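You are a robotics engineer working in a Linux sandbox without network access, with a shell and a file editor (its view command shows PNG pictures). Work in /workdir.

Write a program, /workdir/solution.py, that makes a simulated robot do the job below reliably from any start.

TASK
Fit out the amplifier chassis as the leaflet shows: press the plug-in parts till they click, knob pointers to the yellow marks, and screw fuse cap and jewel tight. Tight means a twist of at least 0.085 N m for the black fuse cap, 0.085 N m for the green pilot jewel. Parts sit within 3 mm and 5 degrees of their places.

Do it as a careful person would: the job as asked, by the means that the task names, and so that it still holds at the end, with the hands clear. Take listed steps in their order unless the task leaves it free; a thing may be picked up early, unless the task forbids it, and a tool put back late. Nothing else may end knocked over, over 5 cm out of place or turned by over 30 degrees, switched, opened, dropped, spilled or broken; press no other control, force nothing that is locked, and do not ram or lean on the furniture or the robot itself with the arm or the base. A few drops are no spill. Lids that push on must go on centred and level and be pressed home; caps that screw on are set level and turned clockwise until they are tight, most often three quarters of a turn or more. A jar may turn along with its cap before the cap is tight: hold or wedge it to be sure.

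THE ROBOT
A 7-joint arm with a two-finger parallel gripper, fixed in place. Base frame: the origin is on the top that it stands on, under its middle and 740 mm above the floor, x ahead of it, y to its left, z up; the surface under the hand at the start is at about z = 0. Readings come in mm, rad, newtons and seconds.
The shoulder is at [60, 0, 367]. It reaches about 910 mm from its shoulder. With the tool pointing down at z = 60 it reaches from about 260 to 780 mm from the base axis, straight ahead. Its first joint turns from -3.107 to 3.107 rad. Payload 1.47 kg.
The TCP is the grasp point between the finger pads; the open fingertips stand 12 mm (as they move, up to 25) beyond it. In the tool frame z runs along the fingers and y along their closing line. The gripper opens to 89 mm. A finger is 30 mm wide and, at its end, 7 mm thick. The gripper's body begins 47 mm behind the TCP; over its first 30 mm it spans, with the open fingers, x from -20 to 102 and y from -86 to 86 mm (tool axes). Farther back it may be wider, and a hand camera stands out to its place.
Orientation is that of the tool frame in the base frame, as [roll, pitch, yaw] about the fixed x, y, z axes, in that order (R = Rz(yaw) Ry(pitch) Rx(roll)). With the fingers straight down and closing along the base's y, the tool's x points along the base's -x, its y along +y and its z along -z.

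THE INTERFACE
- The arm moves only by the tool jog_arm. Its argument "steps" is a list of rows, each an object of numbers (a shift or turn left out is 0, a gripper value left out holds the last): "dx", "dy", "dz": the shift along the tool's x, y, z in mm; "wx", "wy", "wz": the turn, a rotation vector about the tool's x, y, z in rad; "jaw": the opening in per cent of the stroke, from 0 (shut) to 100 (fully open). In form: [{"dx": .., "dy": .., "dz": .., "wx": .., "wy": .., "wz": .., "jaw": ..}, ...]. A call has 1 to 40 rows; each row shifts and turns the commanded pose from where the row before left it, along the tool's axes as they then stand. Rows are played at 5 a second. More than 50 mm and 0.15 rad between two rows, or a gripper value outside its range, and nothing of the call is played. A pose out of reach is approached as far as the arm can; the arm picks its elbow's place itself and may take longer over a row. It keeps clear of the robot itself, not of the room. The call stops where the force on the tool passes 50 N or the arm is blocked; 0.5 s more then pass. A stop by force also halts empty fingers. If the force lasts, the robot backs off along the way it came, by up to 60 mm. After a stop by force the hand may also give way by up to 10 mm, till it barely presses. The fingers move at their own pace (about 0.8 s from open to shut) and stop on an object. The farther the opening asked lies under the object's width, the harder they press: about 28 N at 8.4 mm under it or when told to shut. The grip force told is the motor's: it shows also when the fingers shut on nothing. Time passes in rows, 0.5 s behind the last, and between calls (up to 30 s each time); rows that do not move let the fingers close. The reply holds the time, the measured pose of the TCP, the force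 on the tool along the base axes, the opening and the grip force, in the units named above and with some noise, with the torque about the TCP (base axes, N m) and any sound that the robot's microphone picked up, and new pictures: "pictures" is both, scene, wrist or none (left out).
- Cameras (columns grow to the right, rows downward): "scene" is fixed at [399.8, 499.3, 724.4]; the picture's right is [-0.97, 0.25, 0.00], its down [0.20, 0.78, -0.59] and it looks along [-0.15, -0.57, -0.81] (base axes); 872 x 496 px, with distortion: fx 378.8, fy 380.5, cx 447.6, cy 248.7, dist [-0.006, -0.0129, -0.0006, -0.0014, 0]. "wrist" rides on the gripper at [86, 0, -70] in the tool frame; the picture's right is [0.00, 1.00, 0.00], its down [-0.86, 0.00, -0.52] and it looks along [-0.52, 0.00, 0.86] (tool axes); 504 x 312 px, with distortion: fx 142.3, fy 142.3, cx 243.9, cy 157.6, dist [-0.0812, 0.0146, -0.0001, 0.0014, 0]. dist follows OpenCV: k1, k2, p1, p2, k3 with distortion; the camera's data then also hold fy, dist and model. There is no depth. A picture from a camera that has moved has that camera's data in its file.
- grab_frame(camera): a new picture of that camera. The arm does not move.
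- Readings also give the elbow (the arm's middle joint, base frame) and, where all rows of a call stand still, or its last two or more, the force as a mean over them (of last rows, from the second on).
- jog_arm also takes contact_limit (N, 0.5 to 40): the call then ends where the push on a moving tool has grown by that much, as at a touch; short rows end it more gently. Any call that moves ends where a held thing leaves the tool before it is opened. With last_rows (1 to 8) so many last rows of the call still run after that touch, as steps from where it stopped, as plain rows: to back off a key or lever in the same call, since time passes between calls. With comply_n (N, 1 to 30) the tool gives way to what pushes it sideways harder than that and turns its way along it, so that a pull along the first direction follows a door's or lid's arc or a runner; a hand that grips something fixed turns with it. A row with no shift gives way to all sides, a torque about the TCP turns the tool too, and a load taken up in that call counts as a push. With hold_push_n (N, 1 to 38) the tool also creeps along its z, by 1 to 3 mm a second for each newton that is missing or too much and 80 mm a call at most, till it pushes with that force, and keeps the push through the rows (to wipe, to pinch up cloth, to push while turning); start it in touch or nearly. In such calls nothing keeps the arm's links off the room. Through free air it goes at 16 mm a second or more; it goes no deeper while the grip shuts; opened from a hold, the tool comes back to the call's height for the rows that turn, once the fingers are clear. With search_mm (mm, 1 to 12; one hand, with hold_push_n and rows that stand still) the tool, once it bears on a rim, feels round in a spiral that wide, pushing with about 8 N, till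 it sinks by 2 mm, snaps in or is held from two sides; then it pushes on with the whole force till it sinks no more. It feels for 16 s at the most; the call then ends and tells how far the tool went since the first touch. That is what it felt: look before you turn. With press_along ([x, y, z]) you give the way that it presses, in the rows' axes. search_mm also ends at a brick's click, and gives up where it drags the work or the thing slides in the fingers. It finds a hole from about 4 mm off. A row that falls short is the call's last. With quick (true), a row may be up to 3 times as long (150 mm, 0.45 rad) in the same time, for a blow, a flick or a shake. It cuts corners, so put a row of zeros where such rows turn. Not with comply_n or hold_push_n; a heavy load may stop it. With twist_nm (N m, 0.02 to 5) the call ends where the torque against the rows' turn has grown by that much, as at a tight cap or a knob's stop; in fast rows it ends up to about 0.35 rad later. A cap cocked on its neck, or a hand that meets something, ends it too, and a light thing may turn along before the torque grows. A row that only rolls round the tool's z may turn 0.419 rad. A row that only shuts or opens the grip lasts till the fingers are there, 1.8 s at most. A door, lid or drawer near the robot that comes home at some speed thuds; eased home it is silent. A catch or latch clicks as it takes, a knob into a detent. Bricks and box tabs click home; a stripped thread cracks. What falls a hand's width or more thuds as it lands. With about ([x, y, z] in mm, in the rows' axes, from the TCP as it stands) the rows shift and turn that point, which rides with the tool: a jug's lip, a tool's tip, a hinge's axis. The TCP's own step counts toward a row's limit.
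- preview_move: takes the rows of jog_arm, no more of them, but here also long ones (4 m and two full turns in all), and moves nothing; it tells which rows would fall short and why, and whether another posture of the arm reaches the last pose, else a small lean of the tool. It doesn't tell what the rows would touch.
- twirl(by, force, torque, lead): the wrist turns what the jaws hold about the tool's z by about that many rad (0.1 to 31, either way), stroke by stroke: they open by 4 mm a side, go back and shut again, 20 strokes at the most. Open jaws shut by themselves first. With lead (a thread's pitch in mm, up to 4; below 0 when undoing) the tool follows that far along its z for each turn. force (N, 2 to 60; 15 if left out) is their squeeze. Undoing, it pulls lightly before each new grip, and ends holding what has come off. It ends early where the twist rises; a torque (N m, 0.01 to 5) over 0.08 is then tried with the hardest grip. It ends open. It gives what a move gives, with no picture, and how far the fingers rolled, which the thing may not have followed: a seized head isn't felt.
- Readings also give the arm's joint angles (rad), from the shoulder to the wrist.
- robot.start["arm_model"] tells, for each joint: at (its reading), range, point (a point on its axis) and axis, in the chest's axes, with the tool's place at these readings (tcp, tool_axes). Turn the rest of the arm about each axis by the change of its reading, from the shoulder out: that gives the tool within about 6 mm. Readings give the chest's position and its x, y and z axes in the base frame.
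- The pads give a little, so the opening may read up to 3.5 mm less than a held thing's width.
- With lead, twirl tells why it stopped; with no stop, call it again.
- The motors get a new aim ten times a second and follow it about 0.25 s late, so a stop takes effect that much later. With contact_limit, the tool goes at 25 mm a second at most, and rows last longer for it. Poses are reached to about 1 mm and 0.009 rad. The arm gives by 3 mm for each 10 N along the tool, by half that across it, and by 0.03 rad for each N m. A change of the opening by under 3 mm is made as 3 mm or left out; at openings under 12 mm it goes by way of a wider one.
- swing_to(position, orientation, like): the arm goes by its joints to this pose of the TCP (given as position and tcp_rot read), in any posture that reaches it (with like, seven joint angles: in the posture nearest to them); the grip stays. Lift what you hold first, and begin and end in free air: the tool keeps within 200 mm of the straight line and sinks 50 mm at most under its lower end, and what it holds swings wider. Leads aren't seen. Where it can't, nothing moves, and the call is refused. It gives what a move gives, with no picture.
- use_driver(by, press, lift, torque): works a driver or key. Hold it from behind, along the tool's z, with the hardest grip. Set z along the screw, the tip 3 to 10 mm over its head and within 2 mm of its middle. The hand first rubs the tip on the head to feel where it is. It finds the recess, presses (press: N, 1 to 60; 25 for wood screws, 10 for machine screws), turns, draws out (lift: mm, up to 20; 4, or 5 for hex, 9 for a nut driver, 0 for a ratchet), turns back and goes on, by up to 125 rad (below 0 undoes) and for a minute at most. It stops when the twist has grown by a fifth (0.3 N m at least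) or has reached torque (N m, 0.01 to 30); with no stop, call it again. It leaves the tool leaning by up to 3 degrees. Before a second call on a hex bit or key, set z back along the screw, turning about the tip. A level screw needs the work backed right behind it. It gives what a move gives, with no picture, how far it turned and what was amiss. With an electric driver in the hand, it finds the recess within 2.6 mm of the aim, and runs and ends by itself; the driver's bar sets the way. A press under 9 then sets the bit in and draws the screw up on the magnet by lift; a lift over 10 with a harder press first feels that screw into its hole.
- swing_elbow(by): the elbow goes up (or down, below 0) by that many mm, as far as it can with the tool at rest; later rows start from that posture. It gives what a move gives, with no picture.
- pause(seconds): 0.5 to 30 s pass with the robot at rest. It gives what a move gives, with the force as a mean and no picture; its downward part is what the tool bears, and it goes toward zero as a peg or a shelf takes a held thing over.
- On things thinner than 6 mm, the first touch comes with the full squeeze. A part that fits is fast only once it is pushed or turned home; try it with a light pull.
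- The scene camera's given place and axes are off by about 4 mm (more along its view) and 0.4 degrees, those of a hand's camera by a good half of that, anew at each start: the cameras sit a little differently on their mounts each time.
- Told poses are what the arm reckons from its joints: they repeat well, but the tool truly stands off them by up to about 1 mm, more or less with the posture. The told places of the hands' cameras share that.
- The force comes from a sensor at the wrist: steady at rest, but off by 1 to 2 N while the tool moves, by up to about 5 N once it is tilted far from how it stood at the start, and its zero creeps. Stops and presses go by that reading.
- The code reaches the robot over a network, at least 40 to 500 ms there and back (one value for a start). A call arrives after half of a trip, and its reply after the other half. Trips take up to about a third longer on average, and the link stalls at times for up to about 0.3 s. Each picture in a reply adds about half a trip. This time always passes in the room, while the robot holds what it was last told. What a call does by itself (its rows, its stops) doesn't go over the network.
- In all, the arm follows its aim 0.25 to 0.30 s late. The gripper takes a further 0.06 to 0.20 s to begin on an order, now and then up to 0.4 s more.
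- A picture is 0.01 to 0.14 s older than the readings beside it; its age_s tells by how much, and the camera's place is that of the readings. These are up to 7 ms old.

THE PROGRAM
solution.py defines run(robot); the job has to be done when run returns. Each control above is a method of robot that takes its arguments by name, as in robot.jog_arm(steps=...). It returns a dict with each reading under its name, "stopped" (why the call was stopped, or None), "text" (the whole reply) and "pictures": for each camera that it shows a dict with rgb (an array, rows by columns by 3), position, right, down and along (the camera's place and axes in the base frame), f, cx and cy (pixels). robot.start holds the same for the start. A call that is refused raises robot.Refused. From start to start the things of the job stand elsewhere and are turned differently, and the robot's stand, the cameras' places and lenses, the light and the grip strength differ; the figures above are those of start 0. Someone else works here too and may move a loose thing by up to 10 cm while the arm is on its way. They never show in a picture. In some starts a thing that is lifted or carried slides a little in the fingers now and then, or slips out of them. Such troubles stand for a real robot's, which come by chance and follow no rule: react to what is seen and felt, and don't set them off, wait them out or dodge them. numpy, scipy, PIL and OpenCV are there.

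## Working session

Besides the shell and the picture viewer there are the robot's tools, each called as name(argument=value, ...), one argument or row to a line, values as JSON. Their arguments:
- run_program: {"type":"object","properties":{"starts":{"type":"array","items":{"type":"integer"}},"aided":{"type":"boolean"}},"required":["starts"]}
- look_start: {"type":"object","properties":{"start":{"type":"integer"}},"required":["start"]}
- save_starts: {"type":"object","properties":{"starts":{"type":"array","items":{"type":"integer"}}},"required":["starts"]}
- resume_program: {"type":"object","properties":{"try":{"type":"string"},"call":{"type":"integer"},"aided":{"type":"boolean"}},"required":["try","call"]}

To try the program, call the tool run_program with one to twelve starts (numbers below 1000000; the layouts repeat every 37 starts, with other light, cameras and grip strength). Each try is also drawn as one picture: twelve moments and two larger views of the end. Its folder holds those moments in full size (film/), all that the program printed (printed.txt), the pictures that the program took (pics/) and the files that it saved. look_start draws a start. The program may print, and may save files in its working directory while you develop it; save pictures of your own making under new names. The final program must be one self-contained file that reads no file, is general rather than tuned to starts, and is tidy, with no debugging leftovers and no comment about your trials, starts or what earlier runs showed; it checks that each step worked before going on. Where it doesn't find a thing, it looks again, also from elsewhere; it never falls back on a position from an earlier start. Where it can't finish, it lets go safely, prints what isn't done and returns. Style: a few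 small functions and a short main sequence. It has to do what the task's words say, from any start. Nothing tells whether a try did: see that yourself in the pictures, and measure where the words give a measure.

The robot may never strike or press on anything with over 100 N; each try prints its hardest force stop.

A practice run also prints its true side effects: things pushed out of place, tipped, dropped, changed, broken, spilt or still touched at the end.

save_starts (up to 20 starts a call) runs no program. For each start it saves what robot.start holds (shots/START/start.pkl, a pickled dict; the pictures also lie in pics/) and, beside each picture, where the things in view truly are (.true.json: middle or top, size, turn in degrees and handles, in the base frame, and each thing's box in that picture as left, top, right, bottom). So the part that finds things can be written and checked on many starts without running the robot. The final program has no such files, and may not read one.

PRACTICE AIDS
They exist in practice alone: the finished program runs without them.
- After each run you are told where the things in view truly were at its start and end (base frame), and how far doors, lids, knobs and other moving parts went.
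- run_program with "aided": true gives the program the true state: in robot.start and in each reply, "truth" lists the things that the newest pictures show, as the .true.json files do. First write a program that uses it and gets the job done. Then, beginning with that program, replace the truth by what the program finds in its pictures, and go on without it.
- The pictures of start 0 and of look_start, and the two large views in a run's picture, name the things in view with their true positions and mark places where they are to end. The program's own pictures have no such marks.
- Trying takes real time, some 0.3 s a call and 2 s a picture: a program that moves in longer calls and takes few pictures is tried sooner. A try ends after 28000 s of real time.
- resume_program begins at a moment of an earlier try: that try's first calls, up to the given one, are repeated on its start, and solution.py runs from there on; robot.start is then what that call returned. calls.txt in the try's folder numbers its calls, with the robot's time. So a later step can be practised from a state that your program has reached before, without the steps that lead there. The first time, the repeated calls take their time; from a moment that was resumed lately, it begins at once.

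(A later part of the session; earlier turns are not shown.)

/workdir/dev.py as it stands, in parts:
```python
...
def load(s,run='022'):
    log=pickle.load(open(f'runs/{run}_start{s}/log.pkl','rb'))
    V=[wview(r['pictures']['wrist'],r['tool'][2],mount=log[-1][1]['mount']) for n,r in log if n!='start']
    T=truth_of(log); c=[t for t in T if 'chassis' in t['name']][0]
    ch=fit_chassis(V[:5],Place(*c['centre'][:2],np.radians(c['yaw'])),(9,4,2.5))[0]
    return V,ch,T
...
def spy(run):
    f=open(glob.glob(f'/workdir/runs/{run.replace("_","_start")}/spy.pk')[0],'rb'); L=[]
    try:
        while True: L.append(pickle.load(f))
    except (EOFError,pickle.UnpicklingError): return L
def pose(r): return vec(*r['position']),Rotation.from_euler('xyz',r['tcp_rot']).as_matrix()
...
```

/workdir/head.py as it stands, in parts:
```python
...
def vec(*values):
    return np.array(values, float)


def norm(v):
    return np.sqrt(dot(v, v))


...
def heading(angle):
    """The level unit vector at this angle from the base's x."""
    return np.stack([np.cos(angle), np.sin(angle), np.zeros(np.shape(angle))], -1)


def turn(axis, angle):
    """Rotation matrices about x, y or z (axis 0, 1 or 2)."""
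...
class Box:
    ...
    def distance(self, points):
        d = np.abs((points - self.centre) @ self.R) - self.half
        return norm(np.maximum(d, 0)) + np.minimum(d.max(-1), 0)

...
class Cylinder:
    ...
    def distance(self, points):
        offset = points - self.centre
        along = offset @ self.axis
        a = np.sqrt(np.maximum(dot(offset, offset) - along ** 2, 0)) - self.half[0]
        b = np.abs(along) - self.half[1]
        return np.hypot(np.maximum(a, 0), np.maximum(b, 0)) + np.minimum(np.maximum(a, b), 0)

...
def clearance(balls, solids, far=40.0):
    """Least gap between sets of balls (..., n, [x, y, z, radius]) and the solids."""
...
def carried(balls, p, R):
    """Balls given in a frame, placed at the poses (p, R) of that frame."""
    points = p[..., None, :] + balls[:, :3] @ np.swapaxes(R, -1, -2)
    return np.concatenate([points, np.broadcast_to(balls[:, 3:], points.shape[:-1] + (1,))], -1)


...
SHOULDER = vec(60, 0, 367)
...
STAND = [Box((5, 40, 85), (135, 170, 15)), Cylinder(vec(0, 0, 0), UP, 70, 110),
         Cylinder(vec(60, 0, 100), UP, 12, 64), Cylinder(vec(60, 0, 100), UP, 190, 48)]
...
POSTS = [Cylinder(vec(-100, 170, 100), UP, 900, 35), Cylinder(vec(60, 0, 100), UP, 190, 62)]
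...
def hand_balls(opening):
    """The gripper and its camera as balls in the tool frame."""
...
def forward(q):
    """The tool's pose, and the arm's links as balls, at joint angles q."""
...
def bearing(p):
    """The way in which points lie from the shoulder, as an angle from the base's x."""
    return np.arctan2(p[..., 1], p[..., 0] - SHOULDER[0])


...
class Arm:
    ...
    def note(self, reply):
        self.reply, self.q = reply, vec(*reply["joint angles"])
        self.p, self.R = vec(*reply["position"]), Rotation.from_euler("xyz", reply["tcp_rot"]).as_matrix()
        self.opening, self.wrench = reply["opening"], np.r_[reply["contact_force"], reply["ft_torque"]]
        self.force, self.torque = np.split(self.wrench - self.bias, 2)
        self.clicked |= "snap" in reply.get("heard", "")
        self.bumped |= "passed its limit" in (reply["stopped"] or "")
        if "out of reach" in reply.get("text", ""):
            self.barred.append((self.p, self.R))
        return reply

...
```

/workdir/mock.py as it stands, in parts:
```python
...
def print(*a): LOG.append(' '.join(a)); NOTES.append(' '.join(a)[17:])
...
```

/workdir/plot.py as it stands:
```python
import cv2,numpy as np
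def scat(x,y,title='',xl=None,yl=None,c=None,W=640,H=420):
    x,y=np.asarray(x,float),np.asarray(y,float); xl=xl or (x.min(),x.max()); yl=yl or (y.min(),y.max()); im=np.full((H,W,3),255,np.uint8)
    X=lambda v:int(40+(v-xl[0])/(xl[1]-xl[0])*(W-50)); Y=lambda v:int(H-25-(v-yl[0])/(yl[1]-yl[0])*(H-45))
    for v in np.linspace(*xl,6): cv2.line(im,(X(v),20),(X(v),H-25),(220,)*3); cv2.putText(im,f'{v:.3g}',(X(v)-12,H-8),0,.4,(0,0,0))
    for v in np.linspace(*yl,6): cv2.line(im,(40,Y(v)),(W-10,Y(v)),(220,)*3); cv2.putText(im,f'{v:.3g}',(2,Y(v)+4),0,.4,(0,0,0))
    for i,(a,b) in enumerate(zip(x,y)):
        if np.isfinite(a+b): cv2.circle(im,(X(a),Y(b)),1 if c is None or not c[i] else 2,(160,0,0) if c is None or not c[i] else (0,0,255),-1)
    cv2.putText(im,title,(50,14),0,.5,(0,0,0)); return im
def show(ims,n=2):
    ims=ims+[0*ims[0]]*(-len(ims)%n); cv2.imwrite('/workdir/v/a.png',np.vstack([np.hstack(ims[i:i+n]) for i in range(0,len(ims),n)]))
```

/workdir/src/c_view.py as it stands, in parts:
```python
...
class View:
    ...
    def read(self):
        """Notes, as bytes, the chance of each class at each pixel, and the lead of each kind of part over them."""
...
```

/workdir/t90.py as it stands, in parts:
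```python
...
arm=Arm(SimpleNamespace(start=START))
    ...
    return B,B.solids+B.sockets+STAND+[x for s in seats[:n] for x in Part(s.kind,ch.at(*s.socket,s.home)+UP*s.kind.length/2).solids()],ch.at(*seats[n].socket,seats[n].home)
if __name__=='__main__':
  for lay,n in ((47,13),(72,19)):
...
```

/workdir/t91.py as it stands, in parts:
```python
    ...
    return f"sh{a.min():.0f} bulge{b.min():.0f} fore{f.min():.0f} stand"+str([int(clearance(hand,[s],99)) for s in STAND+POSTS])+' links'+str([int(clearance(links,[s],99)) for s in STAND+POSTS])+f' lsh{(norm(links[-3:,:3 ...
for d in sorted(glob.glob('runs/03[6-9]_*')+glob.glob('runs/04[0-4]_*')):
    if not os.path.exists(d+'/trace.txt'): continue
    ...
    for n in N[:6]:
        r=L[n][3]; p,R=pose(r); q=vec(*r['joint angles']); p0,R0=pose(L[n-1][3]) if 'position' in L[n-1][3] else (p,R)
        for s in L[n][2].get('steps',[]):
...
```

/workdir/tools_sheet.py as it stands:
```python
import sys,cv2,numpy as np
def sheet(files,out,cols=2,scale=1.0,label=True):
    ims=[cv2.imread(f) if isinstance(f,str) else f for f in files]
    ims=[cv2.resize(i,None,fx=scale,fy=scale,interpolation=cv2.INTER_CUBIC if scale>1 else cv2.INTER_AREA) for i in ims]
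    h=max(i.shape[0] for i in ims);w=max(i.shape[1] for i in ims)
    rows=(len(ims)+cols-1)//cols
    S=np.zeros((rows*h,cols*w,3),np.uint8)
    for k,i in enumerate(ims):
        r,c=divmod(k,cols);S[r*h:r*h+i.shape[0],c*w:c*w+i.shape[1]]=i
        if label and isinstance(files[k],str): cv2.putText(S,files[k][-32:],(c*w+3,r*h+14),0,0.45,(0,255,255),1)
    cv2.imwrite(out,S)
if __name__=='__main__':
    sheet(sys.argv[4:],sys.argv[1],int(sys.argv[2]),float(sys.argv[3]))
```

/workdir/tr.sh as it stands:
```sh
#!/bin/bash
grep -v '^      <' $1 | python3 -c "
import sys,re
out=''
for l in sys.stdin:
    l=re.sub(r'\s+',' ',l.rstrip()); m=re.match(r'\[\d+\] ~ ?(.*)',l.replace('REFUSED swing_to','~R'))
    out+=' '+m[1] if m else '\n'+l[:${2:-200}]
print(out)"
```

View /workdir/v/a.png

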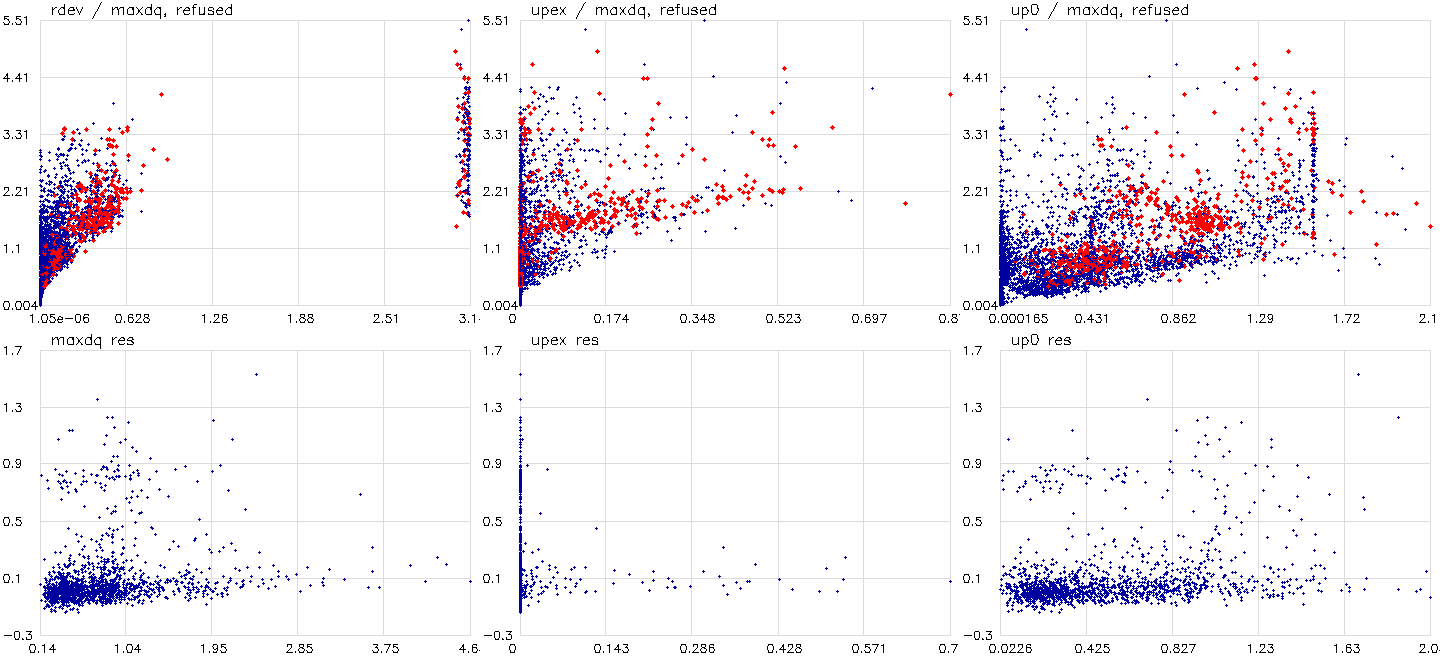

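```bash
cd /workdir && ./tr.sh runs/044_start232/trace.txt 200 | tail -30; cat runs/043_start232/printed.txt; cat runs/043_start257/printed.txt; tail -5 runs/044_start232/calls.txt
```

```text
[461] take <screening can [383.7 489.2 50. ] up s0.75 v0.0> (lean -0 w28.8 o41 s0.0 h40 r1.4) [383.7 489.2 82.7] tilt0 insert sh0.5 T6.7 search 3 [-0.5 0. -5. ] press T2.2 2.1/4 1.9/9 1.6/16 snap 0.7/19
[492] fit [screening can (-100, -2)]
[498] examine <screening can [384.1 632.1 14.4] [0.51, -0.86, 0.0] s0.75 v0.0>
[498] take <screening can [384.1 632.1 14.4] [0.51, -0.86, 0.0] s0.75 v0.0> (lean 54 w28.8 o41 s-2.5 h27 r0.6) [389. 624. 31.9] tilt36
[508] put <screening can [ 87. 550.5 32. ] up s1.00 v0.0> (lean 54 w28.8 o41 s-2.5 h27 r0.6) [104.6 550.5 41.4] tilt54 T-1.4
[521] examine <screening can [ 89.3 550.3 32. ] up s0.74 v0.0>
[521] take <screening can [ 89.3 550.3 32. ] up s0.74 v0.0> (lean -0 w28.8 o41 s0.0 h40 r1.4) [ 89.3 550.3 64.7] tilt0 insert sh0.3 T2.0 -0.1/6 -0.1/9 press T2.1 2.0/4 1.8/10 1.6/15 1.3/24 snap 0.5/27
[554] fit [screening can (-45, -2)]
[560] examine <screening can [424. 391.1 14.4] [-0.77, -0.64, 0.0] s0.73 v0.0>
[560] take <screening can [424. 391.1 14.4] [-0.77, -0.64, 0.0] s0.73 v0.0> (lean 180 w64.0 o78 send h0 r1.1) [423.8 391.3 36.7] tilt15
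[569] put <screening can [ 87. 550.5 14.4] [-0.87, 0.5, 0.0] s1.00 v0.0> (lean 180 w64.0 o78 send h0 r1.1) [ 90. 555.7 35.9] tilt0 T0.1
[581] examine <screening can [ 90.5 551.4 14.4] [-0.87, 0.5, 0.0] s0.75 v0.0>
[581] take <screening can [ 90.5 551.4 14.4] [-0.87, 0.5, 0.0] s0.75 v0.0> (lean 54 w28.8 o41 s-2.5 h27 r0.6) [ 82.4 556.1 31.9] tilt36
[591] put <screening can [ 87. 550.5 32. ] up s1.00 v0.0> (lean 54 w28.8 o41 s-2.5 h27 r0.6) [102.2 541.8 41.4] tilt54 T-1.2
[604] examine <screening can [ 89.1 550.1 32. ] up s0.78 v0.0>
[604] take <screening can [ 89.1 550.1 32. ] up s0.78 v0.0> (lean -0 w28.8 o41 s0.0 h40 r1.4) [ 89.1 550.1 64.7] tilt0 insert sh0.3 T7.2 search 3 [-0.8 -1.8 -7. ] snap press T1.0 0.9/2
[629] fit [link plug (152, -10)]
[635] examine <link plug [257.9 -73.8 23.5] up s0.77 v0.0>
[635] take <link plug [257.9 -73.8 23.5] up s0.77 v0.0> (lean -0 w24.0 o36 s0.0 h13 r1.4) [257.9 -73.8 48.9] tilt0 insert R sh0.0 T9.2 -0.1/4 -0.7/5(d1.5) -1.2/9 -0.8/12 -2.0/13 snap -3.4/14 press T0.3 0.3/4
[671] fit [fuse (152, -70)]
[680] examine <fuse [198.2 -71.7 21. ] up s0.43 v0.0>
[680] take <fuse [198.2 -71.7 21. ] up s0.43 v0.0> (lean -22 w6.4 o18 s0.0 h24 r2.9) [206.9 -74.8 51.4] tilt22 insert sh0.0 T16.8 search 3 [ 0. 1. -0.2] press T-1.1 -1.3/3 -1.8/10 -1.9/14
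[709] fit [fuse cap (152, -70)]
[717] examine <fuse cap [ 353.7 -250.2 10.3] [-0.36, -0.93, 0.0] s0.76 v0.0>
[717] take <fuse cap [ 353.7 -250.2 10.3] [-0.36, -0.93, 0.0] s0.76 v0.0> (lean 47 w20.6 o33 s2.5 h14 r1.7) [ 347.6 -266.1 31.1] tilt43
[727] put <fuse cap [ 371.5 -337.3 14. ] up s1.00 v0.0> (lean 47 w20.6 o33 s2.5 h14 r1.7) [ 353.5 -347.7 31. ] tilt47 T-1.0
[740] examine <fuse cap [ 372. -338.2 14. ] up s0.77 v0.0>
[740] take <fuse cap [ 372. -338.2 14. ] up s0.77 v0.0> (lean -22 w20.6 o33 s0.0 h12 r2.0) [ 363.6 -342.3 35.2] tilt22 insert R R R sh0.0 T9.0
[761] !! LIMIT
[761] end 25 min, cpu 111 s, rss 259 MB
Trouble with the fuse cap: there is no room to turn the fuse cap.
Trouble with the fuse cap: there is no room to turn the fuse cap.
Trouble with the fuse cap: there is no room to turn the fuse cap.
Trouble with the fuse cap: there is no room to turn the fuse cap.
Trouble with the fuse cap: there is no room to turn the fuse cap.
Trouble with the fuse cap: there is no room to turn the fuse cap.
Trouble with the fuse cap: there is no room to turn the fuse cap.
Trouble with the fuse cap: there is no room to turn the fuse cap.
Trouble with the fuse cap: there is no room to turn the fuse cap.
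Trouble with the fuse cap: there is no room to turn the fuse cap.
Not done: fuse cap, pilot bulb, jewel, knob, knob, knob, knob
Trouble with the knob: the fingers met something at the knob.
Trouble with the knob: the fingers met something at the knob.
Trouble with the knob: there is no room to turn the knob.
Trouble with the knob: there is no room to turn the knob.
Trouble with the knob: there is no room to turn the knob.
Trouble with the knob: there is no room to turn the knob.
Trouble with the knob: there is no room to turn the knob.
Trouble with the knob: there is no room to turn the knob.
Trouble with the knob: there is no room to turn the knob.
Trouble with the knob: there is no room to turn the knob.
Not done: knob
740 1571.0 s swing_to
741 1572.7 s jog_arm
742 1572.9 s grab_frame
743 1574.3 s jog_arm
744 1579.7 s jog_arm
```

```bash
cd /workdir && export OMP_NUM_THREADS=1 OPENBLAS_NUM_THREADS=1 && python3 t90.py && cat > t93.py <<'EOF'
exec(open('t90.py').read().split("if __name__")[0])
rows=[]
for d in sorted(glob.glob('runs/03[3-9]_*')+glob.glob('runs/04[0-4]_*')):
    if not os.path.exists(d+'/spy.pk'): continue
    N={int(l.split(']')[0][1:]) for l in open(d+'/trace.txt') if '~SHORT' in l}
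    L={x[0]:x for x in spy(d[5:].replace('_start','_')) if x[1] not in('touch','belief')}
    for n,x in L.items():
        r=x[3]
        if x[1]!='jog_arm' or 'position' not in r: continue
        p,R=pose(r)
        if p[0]>260 or abs(p[1]-40)>300 or p[2]>260: 
            if n not in N: continue
        hand=carried(hand_balls(round(r['opening'])),p,R); dd=STAND[0].distance(hand[:,:3])-hand[:,3]
        if dd.min()<25 or n in N: rows.append(dict(run=d[5:],n=n,short=n in N,p=p,R=R,q=vec(*r['joint angles']),op=r['opening'],gap=dd.min(),ball=hand_balls(round(r['opening']))[dd.argmin()],at=hand[dd.argmin(),:3],a=x[2],F=vec(*r['contact_force']),prev=L.get(n-1,x)[3].get('position')))
pickle.dump(rows,open('data/near.pk','wb'))
import collections
print(collections.Counter((r['run'],r['short']) for r in rows if r['gap']<25))
EOF
time python3 t93.py
```

```text
fuse cap [160.49  29.25  61.  ]
   0 ..........xx.x........x. ..........xx.x........x. 
  -7 ..........xxxxx......... .........xxxxxxx........ 
   7 ......................x. .....................xx. 
 -14 ..........xxxxx......... .........xxxxxxx........ 
  14 ......................x. .....................xx. 
 -22 .........xxxxx.3........ .........xxxxx.x........ 
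  22 x..x.................xxx x..x.................xxx 
 -30 .........33333.3........ .........33333.3........ 
  30 xxxx.................xxx xxxx.................xxx 
 -38 .........32............. ........333............. 
  38 xxxx.................xxx xxxxx...............xxxx 
 -46 .........22............. ........322............. 
  46 22.3.................332 22.3................x332 
knob [166.48  57.28  54.1 ]
   0 ..........xxxxx.......xx .........xxxxxxx.....xxx 
  -7 .........xxxxxxx......xx .........xxxxxxx......xx 
   7 ..........xxx.x......xxx ..........xxx.x......xxx 
 -14 .........xx...33........ .........xx...33......x. 
  14 x....................xxx x.........x..........xxx 
 -22 .........3.............. .........3.............. 
  22 xxx..................3xx xxx..................3xx 
 -30 ........................ ........................ 
  30 xxx...................xx xxx...................xx 
 -38 ........................ ........................ 
  38 ........................ ........................ 
 -46 ........................ ........................ 
  46 ........................ ........................ 
Counter({('037_start195', False): 613, ('042_start220', False): 588, ('038_start198', False): 540, ('034_start87', False): 538, ('042_start216', False): 298, ('037_start186', False): 277, ('035_start135', False): 262, ('038_start183', False): 256, ('034_start92', False): 247, ('042_start209', False): 242, ('042_start218', False): 217, ('038_start203', False): 214, ('038_start207', False): 214, ('035_start141', False): 193, ('035_start142', False): 187, ('042_start215', False): 182, ('037_start187', False): 177, ('035_start144', False): 123, ('035_start145', False): 99, ('034_start91', False): 97, ('040_start209', False): 96, ('034_start90', False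): 89, ('035_start138', False): 86, ('038_start201', False): 79, ('034_start96', False): 78, ('034_start89', False): 73, ('037_start192', False): 70, ('035_start139', False): 65, ('042_start213', False): 65, ('037_start189', False): 64, ('037_start190', False): 62, ('042_start212', False): 60, ('034_start97', False): 58, ('041_start198', False): 58, ('038_start202', False): 57, ('042_start219', False): 54, ('038_start200', False): 52, ('034_start88', False): 49, ('037_start194', False): 47, ('035_start137', False): 45, ('037_start196', False): 43, ('038_start199', False): 43, ('034_start87', True): 42, ('038_start198', True): 39, ('034_start86', False): 37, ('038_start197', False): 31, ('037_start186', True): 23, ('034_start92', True): 19, ('038_start203', True): 19, ('042_start214', False): 17, ('037_start185', False): 16, ('035_start140', False): 14, ('038_start206', False): 14, ('044_start232', False): 14, ('034_start95', False): 13, ('037_start188', False): 11, ('035_start136', False): 9, ('033_start125', False): 8, ('033_start133', False): 8, ('042_start210', False): 8, ('033_start123', False): 7, ('033_start126', False): 7, ('033_start131', False): 6, ('037_start191', False): 6, ('041_start202', False): 5, ('033_start127', False): 4, ('033_start128', False): 4, ('033_start129', False): 4, ('034_start94', False): 4, ('038_start205', False): 4, ('033_start129', True): 3, ('033_start130', False): 3, ('033_start132', False): 3, ('036_start154', False): 3, ('042_start220', True): 3, ('033_start146', False): 2, ('036_start158', False): 2, ('037_start193', False): 2, ('038_start204', False): 2, ('039_start197', False): 2, ('039_start200', False): 2, ('040_start210', False): 2, ('041_start197', False): 2, ('042_start217', False): 2, ('042_start221', False): 2})
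real	0m19.952s
user	0m15.447s
sys	0m2.122s
```

```bash
cd /workdir && export OMP_NUM_THREADS=1 OPENBLAS_NUM_THREADS=1 && cat > t94.py <<'EOF'
from dev import *; from plot import *
R=pickle.load(open('data/near.pk','rb'))
import collections
by=collections.defaultdict(list)
for r in R: by[r['run']].append(r)
for run,rs in by.items():
    ok=[r for r in rs if not r['short']]; sh=[r for r in rs if r['short']]
    if sh or min(r['gap'] for r in rs)<12:
        b=min(ok,key=lambda r:r['gap']) if ok else None
        print(run,int(run[9:])%37,'ok min',b and f"{b['gap']:.1f} at {b['at'].round()} ball {b['ball'].round()} op{b['op']:.0f}",'| short',len(sh),np.round(np.percentile([r['gap'] for r in sh],[0,50,100])) if sh else '')
        for r in sh[:2]: print('      ',r['n'],r['p'].round(),f"gap {r['gap']:.1f} at {r['at'].round()} ball {r['ball'].round()} op{r['op']:.0f} tilt{np.degrees(np.arccos(-r['R'][2,2])):.0f}",list(r['a'])[1:],r['F'])
EOF
python3 t94.py
```

```text
033_start125 14 ok min 6.0 at [ 132. -140.   75.] ball [-12. -12.  22.   4.] op18 | short 0 
033_start126 15 ok min 6.4 at [ 156. -138.  106.] ball [ 19. -41. -61.  13.] op11 | short 0 
033_start127 16 ok min 2.7 at [ 155. -120.  106.] ball [ 19.  41. -61.  13.] op11 | short 0 
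033_start128 17 ok min 10.2 at [ 161. -115.   98.] ball [  0.  53. -46.  11.] op18 | short 0 
033_start129 18 ok min 14.2 at [155.  -3. 120.] ball [  0. -54. -48.  11.] op21 | short 3 [21. 21. 21.]
       112 [209. -37.  95.] gap 21.4 at [151.   1. 130.] ball [  0. -58. -52.  11.] op32 tilt47 [] [-0.1 -0.1 -0.8]
       113 [209. -37.  95.] gap 21.2 at [151.   1. 130.] ball [  0. -58. -52.  11.] op32 tilt47 [] [-0.1  0.2 -0.7]
033_start131 20 ok min 5.6 at [ 149. -140.  113.] ball [ 19.  41. -61.  13.] op6 | short 0 
033_start133 22 ok min 8.9 at [160.  14.  98.] ball [  0.  53. -46.  11.] op18 | short 0 
034_start86 12 ok min 5.5 at [ 156. -112.  108.] ball [ 19.  41. -61.  13.] op23 | short 0 
034_start87 13 ok min 2.6 at [150. 203. 105.] ball [  0. -39. -20.   9.] op40 | short 42 [15. 15. 16.]
       978 [182.  40.  89.] gap 16.2 at [160.  40.  71.] ball [-12.  15.  21.   4.] op23 tilt14 ['about', 'twist_nm', 'hold_push_n', 'press_along'] [ 0.7 -2.4  4.6]
       983 [182.  40.  88.] gap 15.7 at [159.  39.  70.] ball [-12.  16.  21.   4.] op25 tilt14 ['about', 'twist_nm', 'hold_push_n', 'press_along'] [ 2.  -0.8  4. ]
034_start88 14 ok min 6.4 at [ 143. -144.   94.] ball [ -8. -20. -22.   8.] op19 | short 1 [238. 238. 238.]
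       1004 [339. -64. 306.] gap 237.9 at [293. -71. 287.] ball [12. 48.  9.  4.] op89 tilt27 [] [ 1.1 -0.2 -0.2]
034_start89 15 ok min 12.0 at [163. -88.  95.] ball [  0. -55. -48.  11.] op23 | short 0 
034_start90 16 ok min 11.4 at [ 104. -122.  131.] ball [ 93.   0. -85.  20.] op23 | short 3 [248. 253. 260.]
       171 [353. 132. 307.] gap 248.2 at [308. 143. 288.] ball [-12. -48.   9.   4.] op89 tilt24 [] [-0.4  0.4 -0.9]
       172 [353. 133. 313.] gap 252.8 at [309. 144. 293.] ball [-12. -48.   9.   4.] op89 tilt24 ['contact_limit'] [-0.3  0.1 -0.6]
034_start92 18 ok min 2.0 at [151. -78. 102.] ball [ 0. 30. -7.  9.] op33 | short 19 [12. 13. 13.]
       868 [186.  -8.  92.] gap 13.1 at [160. -25. 110.] ball [  0.  30. -19.   9.] op23 tilt22 ['about', 'twist_nm', 'hold_push_n', 'press_along'] [1.2 2.9 4. ]
       873 [186.  -8.  92.] gap 12.3 at [159. -25. 109.] ball [  0.  31. -19.   9.] op24 tilt22 ['about', 'twist_nm', 'hold_push_n', 'press_along'] [3.2 5.8 4.4]
034_start96 22 ok min 11.5 at [160. 195. 105.] ball [  0.  39. -20.   9.] op40 | short 0 
034_start97 23 ok min 4.5 at [ 155. -112.  108.] ball [ 19.  41. -61.  13.] op23 | short 0 
035_start135 24 ok min -0.1 at [ 143. -129.   74.] ball [-12.   6.  21.   4.] op6 | short 0 
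035_start136 25 ok min 9.4 at [ 161. -102.  108.] ball [ 19.  41. -61.  13.] op11 | short 0 
035_start137 26 ok min 4.4 at [ 156. -111.  107.] ball [ 19.  41. -61.  13.] op11 | short 0 
035_start139 28 ok min 6.6 at [158. -40.  95.] ball [  0. -55. -48.  11.] op23 | short 0 
035_start141 30 ok min 3.1 at [ 147. -130.   75.] ball [-12.  14.  21.   4.] op21 | short 0 
035_start142 31 ok min 0.1 at [145. 201. 108.] ball [  0. -38. -20.   9.] op37 | short 0 
035_start144 33 ok min 3.3 at [149. 140. 109.] ball [  0.  38. -20.   9.] op37 | short 0 
035_start145 34 ok min 10.9 at [ 103. -121.  131.] ball [ 93.   0. -85.  20.] op11 | short 0 
036_start154 6 ok min 7.6 at [130. 239. 110.] ball [  13.   31. -106.   23.] op40 | short 0 
036_start158 10 ok min 17.0 at [ 177. -134.  114.] ball [  -7.  -31. -106.   23.] op24 | short 6 [99. 99. 99.]
       470 [  35. -290.  170.] gap 98.6 at [  73. -176.  209.] ball [ 93.   0. -85.  20.] op89 tilt26 ['contact_limit'] [-0.7 -1.2 -0.4]
       471 [  35. -290.  170.] gap 98.7 at [  73. -177.  209.] ball [ 93.   0. -85.  20.] op89 tilt26 [] [-0.9 -1.4 -0.4]
037_start185 0 ok min 4.3 at [ 152. -133.   76.] ball [ -8.  14. -22.   8.] op6 | short 0 
037_start186 1 ok min 2.0 at [147.  84. 108.] ball [  0. -39. -20.   9.] op40 | short 23 [12. 12. 13.]
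       881 [185.  -4.  92.] gap 12.8 at [159. -22. 110.] ball [  0.  30. -19.   9.] op23 tilt22 ['about', 'twist_nm', 'hold_push_n', 'press_along'] [0.5 7.1 0.8]
       886 [186.  -6.  92.] gap 12.6 at [160. -24. 109.] ball [  0.  30. -19.   9.] op23 tilt22 ['about', 'twist_nm', 'hold_push_n', 'press_along'] [1.7 6.1 0.9]
037_start187 2 ok min 2.9 at [ 146. -113.   78.] ball [-12.  -6.  21.   4.] op6 | short 0 
037_start189 4 ok min 5.1 at [156.  10.  94.] ball [  0. -55. -48.  11.] op23 | short 0 
037_start190 5 ok min 5.2 at [ 157. -111.  107.] ball [ 19.  41. -61.  13.] op23 | short 0 
037_start191 6 ok min 12.0 at [ 104. -121.  132.] ball [ 93.   0. -85.  20.] op11 | short 0 
037_start192 7 ok min 1.9 at [162. -91.  87.] ball [ 93.   0. -85.  20.] op21 | short 0 
037_start195 10 ok min 2.5 at [150. 200. 105.] ball [  0.  39. -20.   9.] op40 | short 0 
037_start196 11 ok min 5.8 at [157. -39.  94.] ball [  0. -55. -48.  11.] op23 | short 0 
038_start183 35 ok min 0.9 at [144. 187.  84.] ball [12. 24. 20.  4.] op40 | short 0 
038_start197 12 ok min 7.9 at [ 159. -101.  109.] ball [ 19.  41. -61.  13.] op11 | short 0 
038_start198 13 ok min 5.0 at [154. -47. 100.] ball [ 0. 29. -6.  9.] op32 | short 39 [16. 16. 18.]
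       1091 [182.  40.  89.] gap 16.4 at [160.  40.  71.] ball [-12.  16.  21.   4.] op24 tilt14 ['about', 'twist_nm', 'hold_push_n', 'press_along'] [-0.4 -0.6  0.3]
       1096 [182.  40.  89.] gap 16.1 at [160.  39.  71.] ball [-12.  16.  21.   4.] op25 tilt14 ['about', 'twist_nm', 'hold_push_n', 'press_along'] [ 1.9 -5.   4.8]
038_start199 14 ok min 5.3 at [ 144. -143.   76.] ball [ -8. -20. -22.   8.] op18 | short 0 
038_start200 15 ok min 8.4 at [ 160. -103.  108.] ball [ 19.  41. -61.  13.] op22 | short 0 
038_start203 18 ok min 2.9 at [150. -78. 106.] ball [ 0. 30. -7.  9.] op33 | short 19 [11. 12. 13.]
       937 [186.  -8.  91.] gap 12.2 at [159. -25. 109.] ball [  0.  30. -19.   9.] op23 tilt22 ['about', 'twist_nm', 'hold_push_n', 'press_along'] [2.2 5.2 3.9]
       942 [186.  -8.  92.] gap 12.0 at [159. -25. 109.] ball [  0.  31. -19.   9.] op24 tilt22 ['about', 'twist_nm', 'hold_push_n', 'press_along'] [2.7 4.5 3.9]
038_start206 21 ok min 5.6 at [157. -43.  94.] ball [  0. -54. -48.  11.] op22 | short 0 
038_start207 22 ok min 4.0 at [155. -42.  94.] ball [  0. -55. -48.  11.] op23 | short 0 
040_start209 24 ok min 11.1 at [158.  59. 110.] ball [  0. -30. -19.   9.] op23 | short 0 
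040_start210 25 ok min 10.9 at [ 104. -123.  131.] ball [ 93.   0. -85.  20.] op23 | short 0 
041_start198 13 ok min 6.3 at [ 155. -139.   94.] ball [  0.  55. -48.  11.] op23 | short 0 
041_start202 17 ok min 11.6 at [163. -88.  95.] ball [  0. -54. -48.  11.] op22 | short 0 
042_start209 24 ok min 0.4 at [ 144. -130.   75.] ball [-12.   6.  21.   4.] op6 | short 0 
042_start212 27 ok min 8.4 at [ 160. -100.  107.] ball [ 19.  41. -61.  13.] op23 | short 0 
042_start213 28 ok min 6.1 at [157. -40.  94.] ball [  0. -54. -48.  11.] op22 | short 0 
042_start214 29 ok min 8.9 at [ 161. -101.  108.] ball [ 19.  41. -61.  13.] op23 | short 0 
042_start215 30 ok min 2.9 at [ 144. -135.   74.] ball [-12.  20.  21.   4.] op33 | short 0 
042_start216 31 ok min -0.9 at [144. 206. 107.] ball [  0. -37. -20.   9.] op36 | short 0 
042_start218 33 ok min 4.1 at [149. 219.  93.] ball [  0. -33.  -7.   9.] op40 | short 0 
042_start219 34 ok min 9.7 at [ 161. -103.  109.] ball [ 19.  41. -61.  13.] op22 | short 0 
042_start220 35 ok min 2.0 at [145.  67.  68.] ball [-12. -24.  20.   4.] op40 | short 3 [3. 6. 6.]
       1300 [159. 167.  87.] gap 3.4 at [147. 180.  71.] ball [-12. -14.  15.   4.] op21 tilt1 ['search_mm', 'hold_push_n', 'press_along'] [ 0.1  0.  -0.4]
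       1575 [177.  47. 121.] gap 6.3 at [148.  44. 106.] ball [ 12. -24.  20.   4.] op40 tilt22 ['contact_limit'] [ 0.5  0.9 -1.5]
044_start232 10 ok min 5.2 at [149.  41.  83.] ball [-12. -12.  22.   4.] op18 | short 0 
```

```bash
cd /workdir && export OMP_NUM_THREADS=1 OPENBLAS_NUM_THREADS=1 && python3 t91.py 2>&1 | awk '!s[$1]++ || /042_start220/' | cut -c1-260; cat > t95.py <<'EOF'
exec(open('t90.py').read().split("if __name__")[0])
from plot import *
R=[r for r in pickle.load(open('data/near.pk','rb')) if r['gap']<25]
for r in R:
    p,Rr,links=forward(r['q']); hb=hand_balls(round(r['op'])); hand=carried(hb,p,Rr)
    bulge=SHOULDER+turn(2,r['q'][0])@vec(0,30,-95)
    r['sh']=(norm(hand[:,:3]-SHOULDER)-103-hand[:,3]).min(); r['bulge']=(norm(hand[:,:3]-bulge)-124-hand[:,3]).min()
    r['post']=float(clearance(hand,[POSTS[1]],99)); r['fore']=(norm(hand[-40:,None,:3]-links[None,:5,:3])-hand[-40:,None,3]-links[None,:5,3]).min()
    r['lsh']=(norm(links[-3:,:3]-SHOULDER)-links[-3:,3]).min(); r['marg']=np.minimum(r['q']-arm.limits[0],arm.limits[1]-r['q']).min(); r['q4']=r['q'][3]; r['q6']=r['q'][5]
    r['lb']=(norm(links[-3:,:3]-bulge)-links[-3:,3]).min()
c=[r['short'] for r in R]; o=np.argsort(c); R=[R[i] for i in o]; c=[r['short'] for r in R]
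show([scat([r[a] for r in R],[r[b] for r in R],a+' / '+b,c=c,W=480,H=330) for a,b in(('gap','sh'),('bulge','post'),('fore','lsh'),('marg','lb'),('q4','q6'),('sh','bulge'))],3)
EOF
python3 t95.py
```

```text
036_start158 470 [  35. -290.  170.] short [ 0. -0. 60.] tilt26 [ 1.4  0.3 -2.7  3.   1.6 -0.   2.3] sh37 bulge49 fore102 stand[98, 99, 99, 99, 99, 94] links[99, 99, 99, 64, 99, 54] lsh84 marg0.13
037_start186 881 [185.  -4.  92.] short [3. 4. 0.] tilt22 [ 1.5 -0.7 -1.9  2.8  2.4 -0.5 -1.6] sh37 bulge15 fore64 stand[12, 48, 25, 31, 99, 17] links[99, 99, 99, 99, 99, 99] lsh169 marg0.36
038_start198 1091 [182.  40.  89.] short [1. 2. 0.] tilt14 [ 2.  -0.5 -1.8  2.9  2.4 -0.4 -1.5] sh20 bulge8 fore73 stand[15, 50, 27, 34, 99, 20] links[99, 99, 99, 99, 99, 97] lsh153 marg0.31
038_start203 937 [186.  -8.  91.] short [3. 3. 0.] tilt22 [ 0.5  0.8 -1.2  2.9 -1.9 -1.   2.3] sh38 bulge6 fore31 stand[11, 49, 24, 31, 99, 17] links[99, 99, 99, 69, 99, 55] lsh125 marg0.26
042_start220 1300 [159. 167.  87.] short [-0. -1. 11.] tilt1 [ 2.9 -1.3 -1.7  2.9  1.5 -1.2 -0.5] sh51 bulge53 fore15 stand[3, 97, 79, 92, 99, 78] links[99, 99, 99, 80, 89, 67] lsh124 marg0.12
042_start220 1575 [177.  47. 121.] short [ -1.   0. -36.] tilt22 [ 1.8 -0.7 -1.6  2.8  2.4 -0.6  1.6] sh29 bulge2 fore54 stand[5, 53, 26, 29, 99, 15] links[99, 99, 99, 99, 99, 99] lsh165 marg0.35
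042_start220 1720 [178.  48. 120.] short [ -1.  -0. -32.] tilt22 [ 1.8 -0.8 -1.6  2.8  2.4 -0.7 -1.5] sh31 bulge9 fore53 stand[5, 52, 26, 30, 99, 16] links[99, 99, 99, 99, 99, 99] lsh163 marg0.35
```

View /workdir/v/a.png

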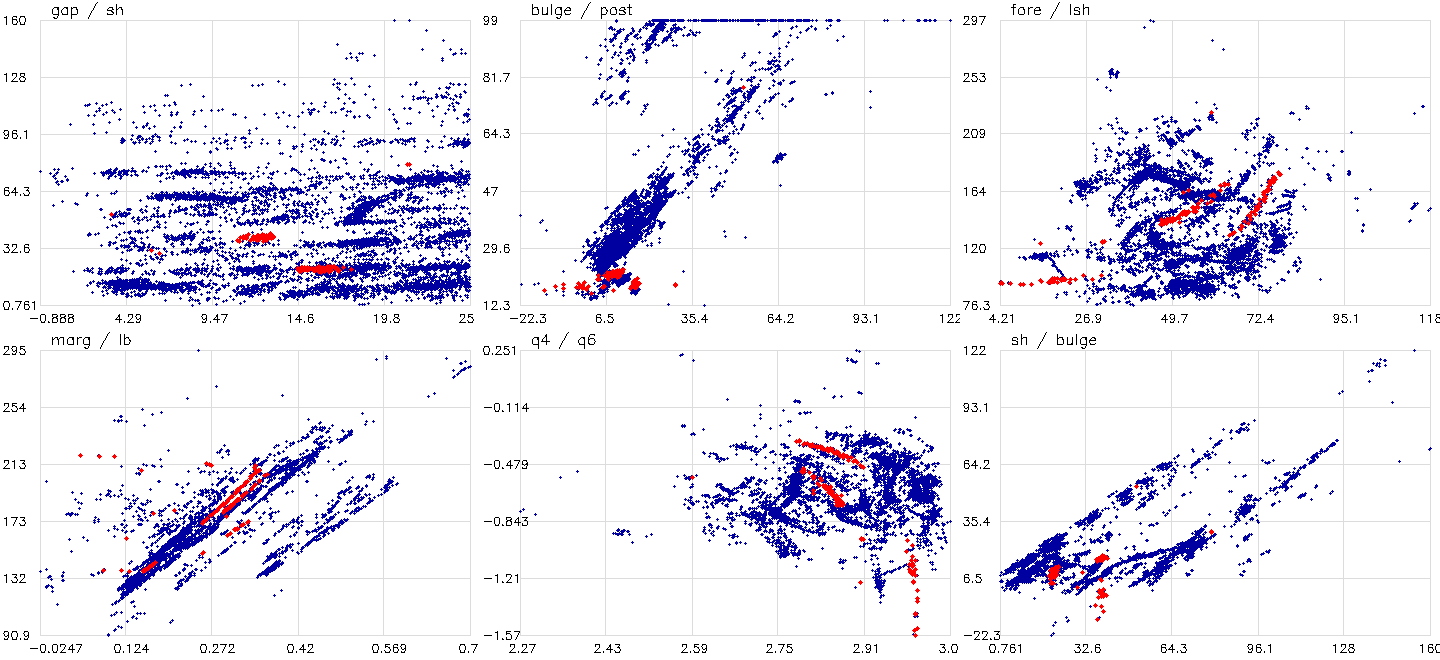

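```bash
cd /workdir && export OMP_NUM_THREADS=1 OPENBLAS_NUM_THREADS=1 && cat > t96.py <<'EOF'
exec(open('t90.py').read().split("if __name__")[0])
from plot import *
R=[r for r in pickle.load(open('data/near.pk','rb')) if r['gap']<25]
def col(b): 
    d=np.hypot(b[:,0]-60,b[:,1])-b[:,3]; return d.min(),b[d.argmin(),2],d.argmin()
for r in R:
    p,Rr=r['p'],r['R']; hb=hand_balls(round(r['op']))
    r['now'],r['nowz'],i=col(carried(hb,p,Rr)); r['ball']=hb[i]; r['open'],r['openz'],_=col(carried(hand_balls(88.9),p,Rr))
    r['tcp']=np.hypot(p[0]-60,p[1]); r['z']=p[2]; w=p-90*Rr[:,2]; r['body']=np.hypot(w[0]-60,w[1]); r['bear']=np.degrees(bearing(p)); r['side']=abs(Rr[:,1]@heading(bearing(p))); r['xr']=Rr[:,0]@heading(bearing(p))
R=[r for r in R if r['now']<105]
R.sort(key=lambda r:r['short']); c=[r['short'] for r in R]
show([scat([r[a] for r in R],[r[b] for r in R],a+' / '+b,c=c,W=480,H=330) for a,b in(('now','nowz'),('open','openz'),('tcp','body'),('now','bear'),('now','xr'),('open','side'))],3)
seen=set()
for r in sorted(R,key=lambda r:r['now']):
    k=(r['run'],r['short'])
    if k not in seen and r['now']<90: seen.add(k); print(r['run'],r['n'],r['short'],r['p'].round(),*[f'{k} {r[k]:.1f}' for k in 'now nowz open body side xr op'.split()],r['ball'],f"tilt{np.degrees(np.arccos(-r['R'][2,2])):.0f}",r['q'].round(1))
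EOF
python3 t96.py
```

```text
033_start129 118 False [219. -34. 104.] now 74.3 nowz 154.4 open 74.3 body 165.5 side 1.0 xr -0.1 op 88.7 [  0.   -79.38 -72.04  11.  ] tilt47 [ 1.2  0.7 -0.4  2.6  2.8 -0.6  2.9]
034_start96 1038 False [194.  71.  98.] now 75.7 nowz 184.1 open 75.7 body 152.6 side 0.6 xr -0.8 op 32.8 [ 93.   0. -85.  20.] tilt1 [ 2.4 -0.2 -1.6  2.9  2.4 -0.3  0.4]
042_start220 1717 False [176.  48. 130.] now 76.7 nowz 180.8 open 70.6 body 141.8 side 0.9 xr 0.4 op 40.5 [  0.   61.  -54.4  11. ] tilt22 [ 1.7 -0.8 -1.6  2.8  2.4 -0.7 -1.5]
038_start203 953 False [186.  -7.  91.] now 77.3 nowz 139.6 open 70.7 body 141.9 side 0.9 xr 0.4 op 36.4 [  0.    59.5  -52.96  11.  ] tilt23 [-0.3  0.3 -0.5  2.8 -2.4 -0.5  2.9]
034_start92 914 False [185.  -9.  90.] now 77.6 nowz 138.8 open 70.8 body 141.9 side 0.9 xr 0.4 op 36.4 [  0.    59.5  -52.96  11.  ] tilt22 [ 1.4 -0.9 -1.7  2.9  2.1 -0.7 -1.2]
037_start186 897 False [185.  -6.  91.] now 77.8 nowz 140.1 open 71.1 body 141.8 side 0.9 xr 0.4 op 36.3 [  0.    59.5  -52.96  11.  ] tilt22 [ 1.5 -0.8 -1.8  2.8  2.3 -0.6 -1.4]
042_start220 1575 True [177.  47. 121.] now 78.0 nowz 170.9 open 71.9 body 142.6 side 0.9 xr -0.4 op 40.0 [  0.  -61.  -54.4  11. ] tilt22 [ 1.8 -0.7 -1.6  2.8  2.4 -0.6  1.6]
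042_start213 814 False [197.  79.  97.] now 78.0 nowz 182.8 open 78.0 body 158.3 side 0.6 xr -0.8 op 32.4 [ 93.   0. -85.  20.] tilt0 [ 2.4 -0.2 -1.6  2.9  2.3 -0.3  0.5]
037_start196 776 False [197.  76.  98.] now 78.2 nowz 184.0 open 78.2 body 157.0 side 0.6 xr -0.8 op 32.0 [ 93.   0. -85.  20.] tilt1 [ 2.4 -0.3 -1.5  2.9  2.2 -0.4  0.6]
035_start139 773 False [197.  78.  98.] now 78.2 nowz 184.2 open 78.2 body 158.3 side 0.6 xr -0.8 op 32.4 [ 93.   0. -85.  20.] tilt1 [ 2.4 -0.2 -1.6  2.9  2.3 -0.3  0.5]
038_start203 952 True [185.  -7.  91.] now 78.5 nowz 135.7 open 70.2 body 141.3 side 0.9 xr 0.3 op 24.5 [  0.    55.   -48.64  11.  ] tilt22 [-0.3  0.3 -0.5  2.8 -2.4 -0.5  2.9]
037_start195 1214 False [171.  94.  89.] now 78.8 nowz 142.3 open 62.1 body 147.9 side 1.0 xr 0.2 op 36.6 [  0.    59.88 -53.32  11.  ] tilt6 [ 2.4 -0.5 -1.5  3.   2.  -0.4 -0.5]
037_start186 881 True [185.  -4.  92.] now 79.7 nowz 137.2 open 71.0 body 142.0 side 0.9 xr 0.4 op 23.3 [  0.    54.62 -48.28  11.  ] tilt22 [ 1.5 -0.7 -1.9  2.8  2.4 -0.5 -1.6]
034_start92 873 True [186.  -8.  92.] now 80.0 nowz 136.8 open 71.7 body 142.6 side 0.9 xr 0.4 op 24.4 [  0.    55.   -48.64  11.  ] tilt22 [ 1.5 -0.7 -1.8  2.8  2.4 -0.5 -1.5]
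034_start87 1014 False [181.  41.  88.] now 80.0 nowz 139.5 open 74.3 body 139.8 side 0.9 xr 0.5 op 36.4 [  0.    59.5  -52.96  11.  ] tilt14 [ 2.4 -0.3 -2.3  2.8  3.  -0.3 -2.2]
033_start129 115 True [209. -37.  95.] now 80.1 nowz 130.3 open 60.5 body 151.9 side 1.0 xr -0.2 op 31.9 [  0.   -58.   -51.52  11.  ] tilt47 [ 1.3  0.8 -0.4  2.6  2.8 -0.6  2.9]
042_start212 997 False [200.  97.  90.] now 80.3 nowz 174.0 open 80.3 body 168.7 side 0.5 xr -0.9 op 36.8 [ 93.   0. -85.  20.] tilt1 [ 2.7 -0.3 -1.7  2.9  2.1 -0.3  0.8]
037_start190 896 False [199.  92.  89.] now 80.3 nowz 173.9 open 80.3 body 167.1 side 0.5 xr -0.9 op 36.5 [ 93.   0. -85.  20.] tilt0 [ 2.6 -0.3 -1.7  2.9  2.1 -0.3  0.8]
038_start202 1059 False [199.  94.  89.] now 80.3 nowz 174.7 open 80.3 body 167.8 side 0.5 xr -0.9 op 36.7 [ 93.   0. -85.  20.] tilt1 [ 2.7 -0.3 -1.7  2.9  2.1 -0.3  0.8]
042_start210 818 False [197. -72.  53.] now 80.4 nowz 137.7 open 80.4 body 154.5 side 0.6 xr -0.8 op 6.2 [ 93.   0. -85.  20.] tilt0 [ 2.9 -0.2 -3.1  2.9  2.4 -0.   0.4]
038_start198 1242 False [182.  40.  88.] now 80.5 nowz 139.8 open 75.0 body 139.9 side 0.9 xr 0.5 op 36.4 [  0.    59.5  -52.96  11.  ] tilt14 [ 1.8 -1.4 -1.7  3.   1.7 -1.2 -0.8]
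038_start200 937 False [199.  96.  90.] now 80.5 nowz 173.4 open 80.5 body 168.0 side 0.5 xr -0.9 op 36.9 [ 93.   0. -85.  20.] tilt1 [ 2.6 -0.3 -1.7  2.9  2.1 -0.3  0.8]
035_start136 564 False [197. -72.  53.] now 80.5 nowz 137.2 open 80.5 body 154.5 side 0.6 xr -0.8 op 17.9 [ 93.   0. -85.  20.] tilt0 [ 2.8 -0.2 -3.   2.9  2.6 -0.   0.1]
037_start194 992 False [200.  95.  90.] now 81.1 nowz 174.1 open 81.1 body 168.3 side 0.5 xr -0.9 op 36.8 [ 93.   0. -85.  20.] tilt1 [ 2.7 -0.2 -1.7  2.9  2.2 -0.3  0.6]
034_start97 1247 False [200.  95.  89.] now 81.2 nowz 173.8 open 81.2 body 168.9 side 0.5 xr -0.9 op 36.4 [ 93.   0. -85.  20.] tilt0 [ 2.6 -0.3 -1.6  3.   2.  -0.4  0.9]
042_start219 966 False [200.  96.  90.] now 81.4 nowz 174.0 open 81.4 body 169.0 side 0.5 xr -0.9 op 36.5 [ 93.   0. -85.  20.] tilt1 [ 2.6 -0.3 -1.6  2.9  2.1 -0.3  0.8]
035_start137 828 False [200.  97.  89.] now 81.6 nowz 174.0 open 81.6 body 169.7 side 0.5 xr -0.9 op 24.8 [ 93.   0. -85.  20.] tilt0 [ 2.6 -0.3 -1.7  2.9  2.  -0.4  0.9]
034_start87 1118 True [181.  41.  89.] now 82.2 nowz 136.3 open 74.9 body 140.3 side 0.9 xr 0.5 op 24.1 [  0.    55.   -48.64  11.  ] tilt14 [ 2.2 -0.4 -2.   2.8  2.7 -0.4 -1.8]
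038_start198 1246 True [182.  40.  89.] now 82.5 nowz 136.9 open 75.2 body 140.7 side 0.9 xr 0.5 op 24.7 [  0.    55.38 -49.    11.  ] tilt14 [ 1.8 -1.4 -1.7  3.   1.7 -1.2 -0.8]
042_start209 987 False [189.  46.  89.] now 84.8 nowz 141.4 open 76.7 body 142.4 side 0.9 xr 0.5 op 36.8 [  0.    59.88 -53.32  11.  ] tilt7 [ 1.4  0.8 -1.5  3.1 -1.7 -0.9  2.3]
035_start135 908 False [185. -28.  96.] now 85.3 nowz 146.3 open 78.6 body 140.8 side 0.8 xr 0.5 op 32.4 [  0.    58.   -51.52  11.  ] tilt14 [ 0.6  0.8 -1.4  3.  -1.9 -0.9  2.3]
042_start216 837 False [198. -26.  46.] now 85.4 nowz 94.1 open 70.0 body 144.9 side 0.9 xr 0.4 op 22.3 [  0.   -54.25 -47.92  11.  ] tilt7 [ 1.1  1.1 -1.2  3.1 -1.3 -1.   0.3]
037_start189 831 False [198. -26.  46.] now 85.6 nowz 94.2 open 70.4 body 145.1 side 0.9 xr 0.4 op 22.8 [  0.   -54.62 -48.28  11.  ] tilt7 [ 1.1  1.  -1.2  3.1 -1.3 -0.8  0.2]
037_start192 826 False [199. -27.  48.] now 85.9 nowz 95.2 open 70.5 body 145.6 side 0.9 xr 0.4 op 23.0 [  0.   -54.62 -48.28  11.  ] tilt7 [ 1.2  1.2 -1.2  3.  -1.3 -1.   0.3]
034_start91 734 False [199.  30.  98.] now 87.4 nowz 149.9 open 76.4 body 146.9 side 0.9 xr 0.5 op 32.8 [  0.   -58.38 -51.88  11.  ] tilt7 [ 1.7  0.5 -1.6  3.  -2.2 -0.4  1. ]
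035_start145 678 False [198.  32.  98.] now 88.1 nowz 148.6 open 77.3 body 147.4 side 0.9 xr 0.5 op 32.5 [  0.   -58.   -51.52  11.  ] tilt7 [ 1.7  0.4 -1.6  2.9 -2.3 -0.4  1.1]
042_start218 820 False [190.  65.  97.] now 88.2 nowz 148.1 open 75.6 body 150.3 side 0.9 xr 0.4 op 32.8 [  0.    58.38 -51.88  11.  ] tilt8 [ 1.5  0.9 -1.5  3.  -1.7 -1.   2.4]
035_start144 773 False [190.  66.  98.] now 88.3 nowz 148.7 open 75.0 body 150.6 side 0.9 xr 0.4 op 32.0 [  0.    58.   -51.52  11.  ] tilt7 [ 1.5  0.9 -1.5  3.  -1.7 -1.   2.4]
034_start90 1172 False [199.  31.  98.] now 88.3 nowz 149.7 open 77.3 body 148.2 side 0.9 xr 0.5 op 32.6 [  0.   -58.38 -51.88  11.  ] tilt7 [ 1.7  0.4 -1.6  2.9 -2.3 -0.4  1.1]
033_start133 114 False [196. -26.  53.] now 88.4 nowz 117.2 open 77.7 body 149.9 side 0.9 xr -0.4 op 6.3 [ 19.  41. -61.  13.] tilt15 [ 0.5  0.4 -0.1  2.8  2.7 -0.2 -0.1]
038_start201 975 False [199.  32.  98.] now 88.6 nowz 149.4 open 77.9 body 148.2 side 0.9 xr 0.5 op 32.7 [  0.   -58.38 -51.88  11.  ] tilt7 [ 1.7  0.6 -1.6  3.  -2.1 -0.5  0.9]
038_start183 824 False [175. -23. 136.] now 88.8 nowz 123.2 open 71.0 body 150.0 side 0.8 xr 0.6 op 22.9 [-11.5   15.    21.44   3.5 ] tilt30 [ 1.3 -1.  -1.7  2.7  2.4 -0.9 -1.7]
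034_start89 756 False [202.  29.  97.] now 89.2 nowz 148.3 open 77.3 body 149.5 side 0.9 xr 0.4 op 32.4 [  0.   -58.   -51.52  11.  ] tilt7 [ 1.7  0.5 -1.6  3.  -2.1 -0.5  0.9]
040_start209 728 False [185.  47. 114.] now 89.7 nowz 215.8 open 80.2 body 139.9 side 0.8 xr 0.6 op 10.8 [-46. -12. -97.  16.] tilt7 [ 1.9  0.9 -1.7  3.  -1.9 -0.9  0.8]
```

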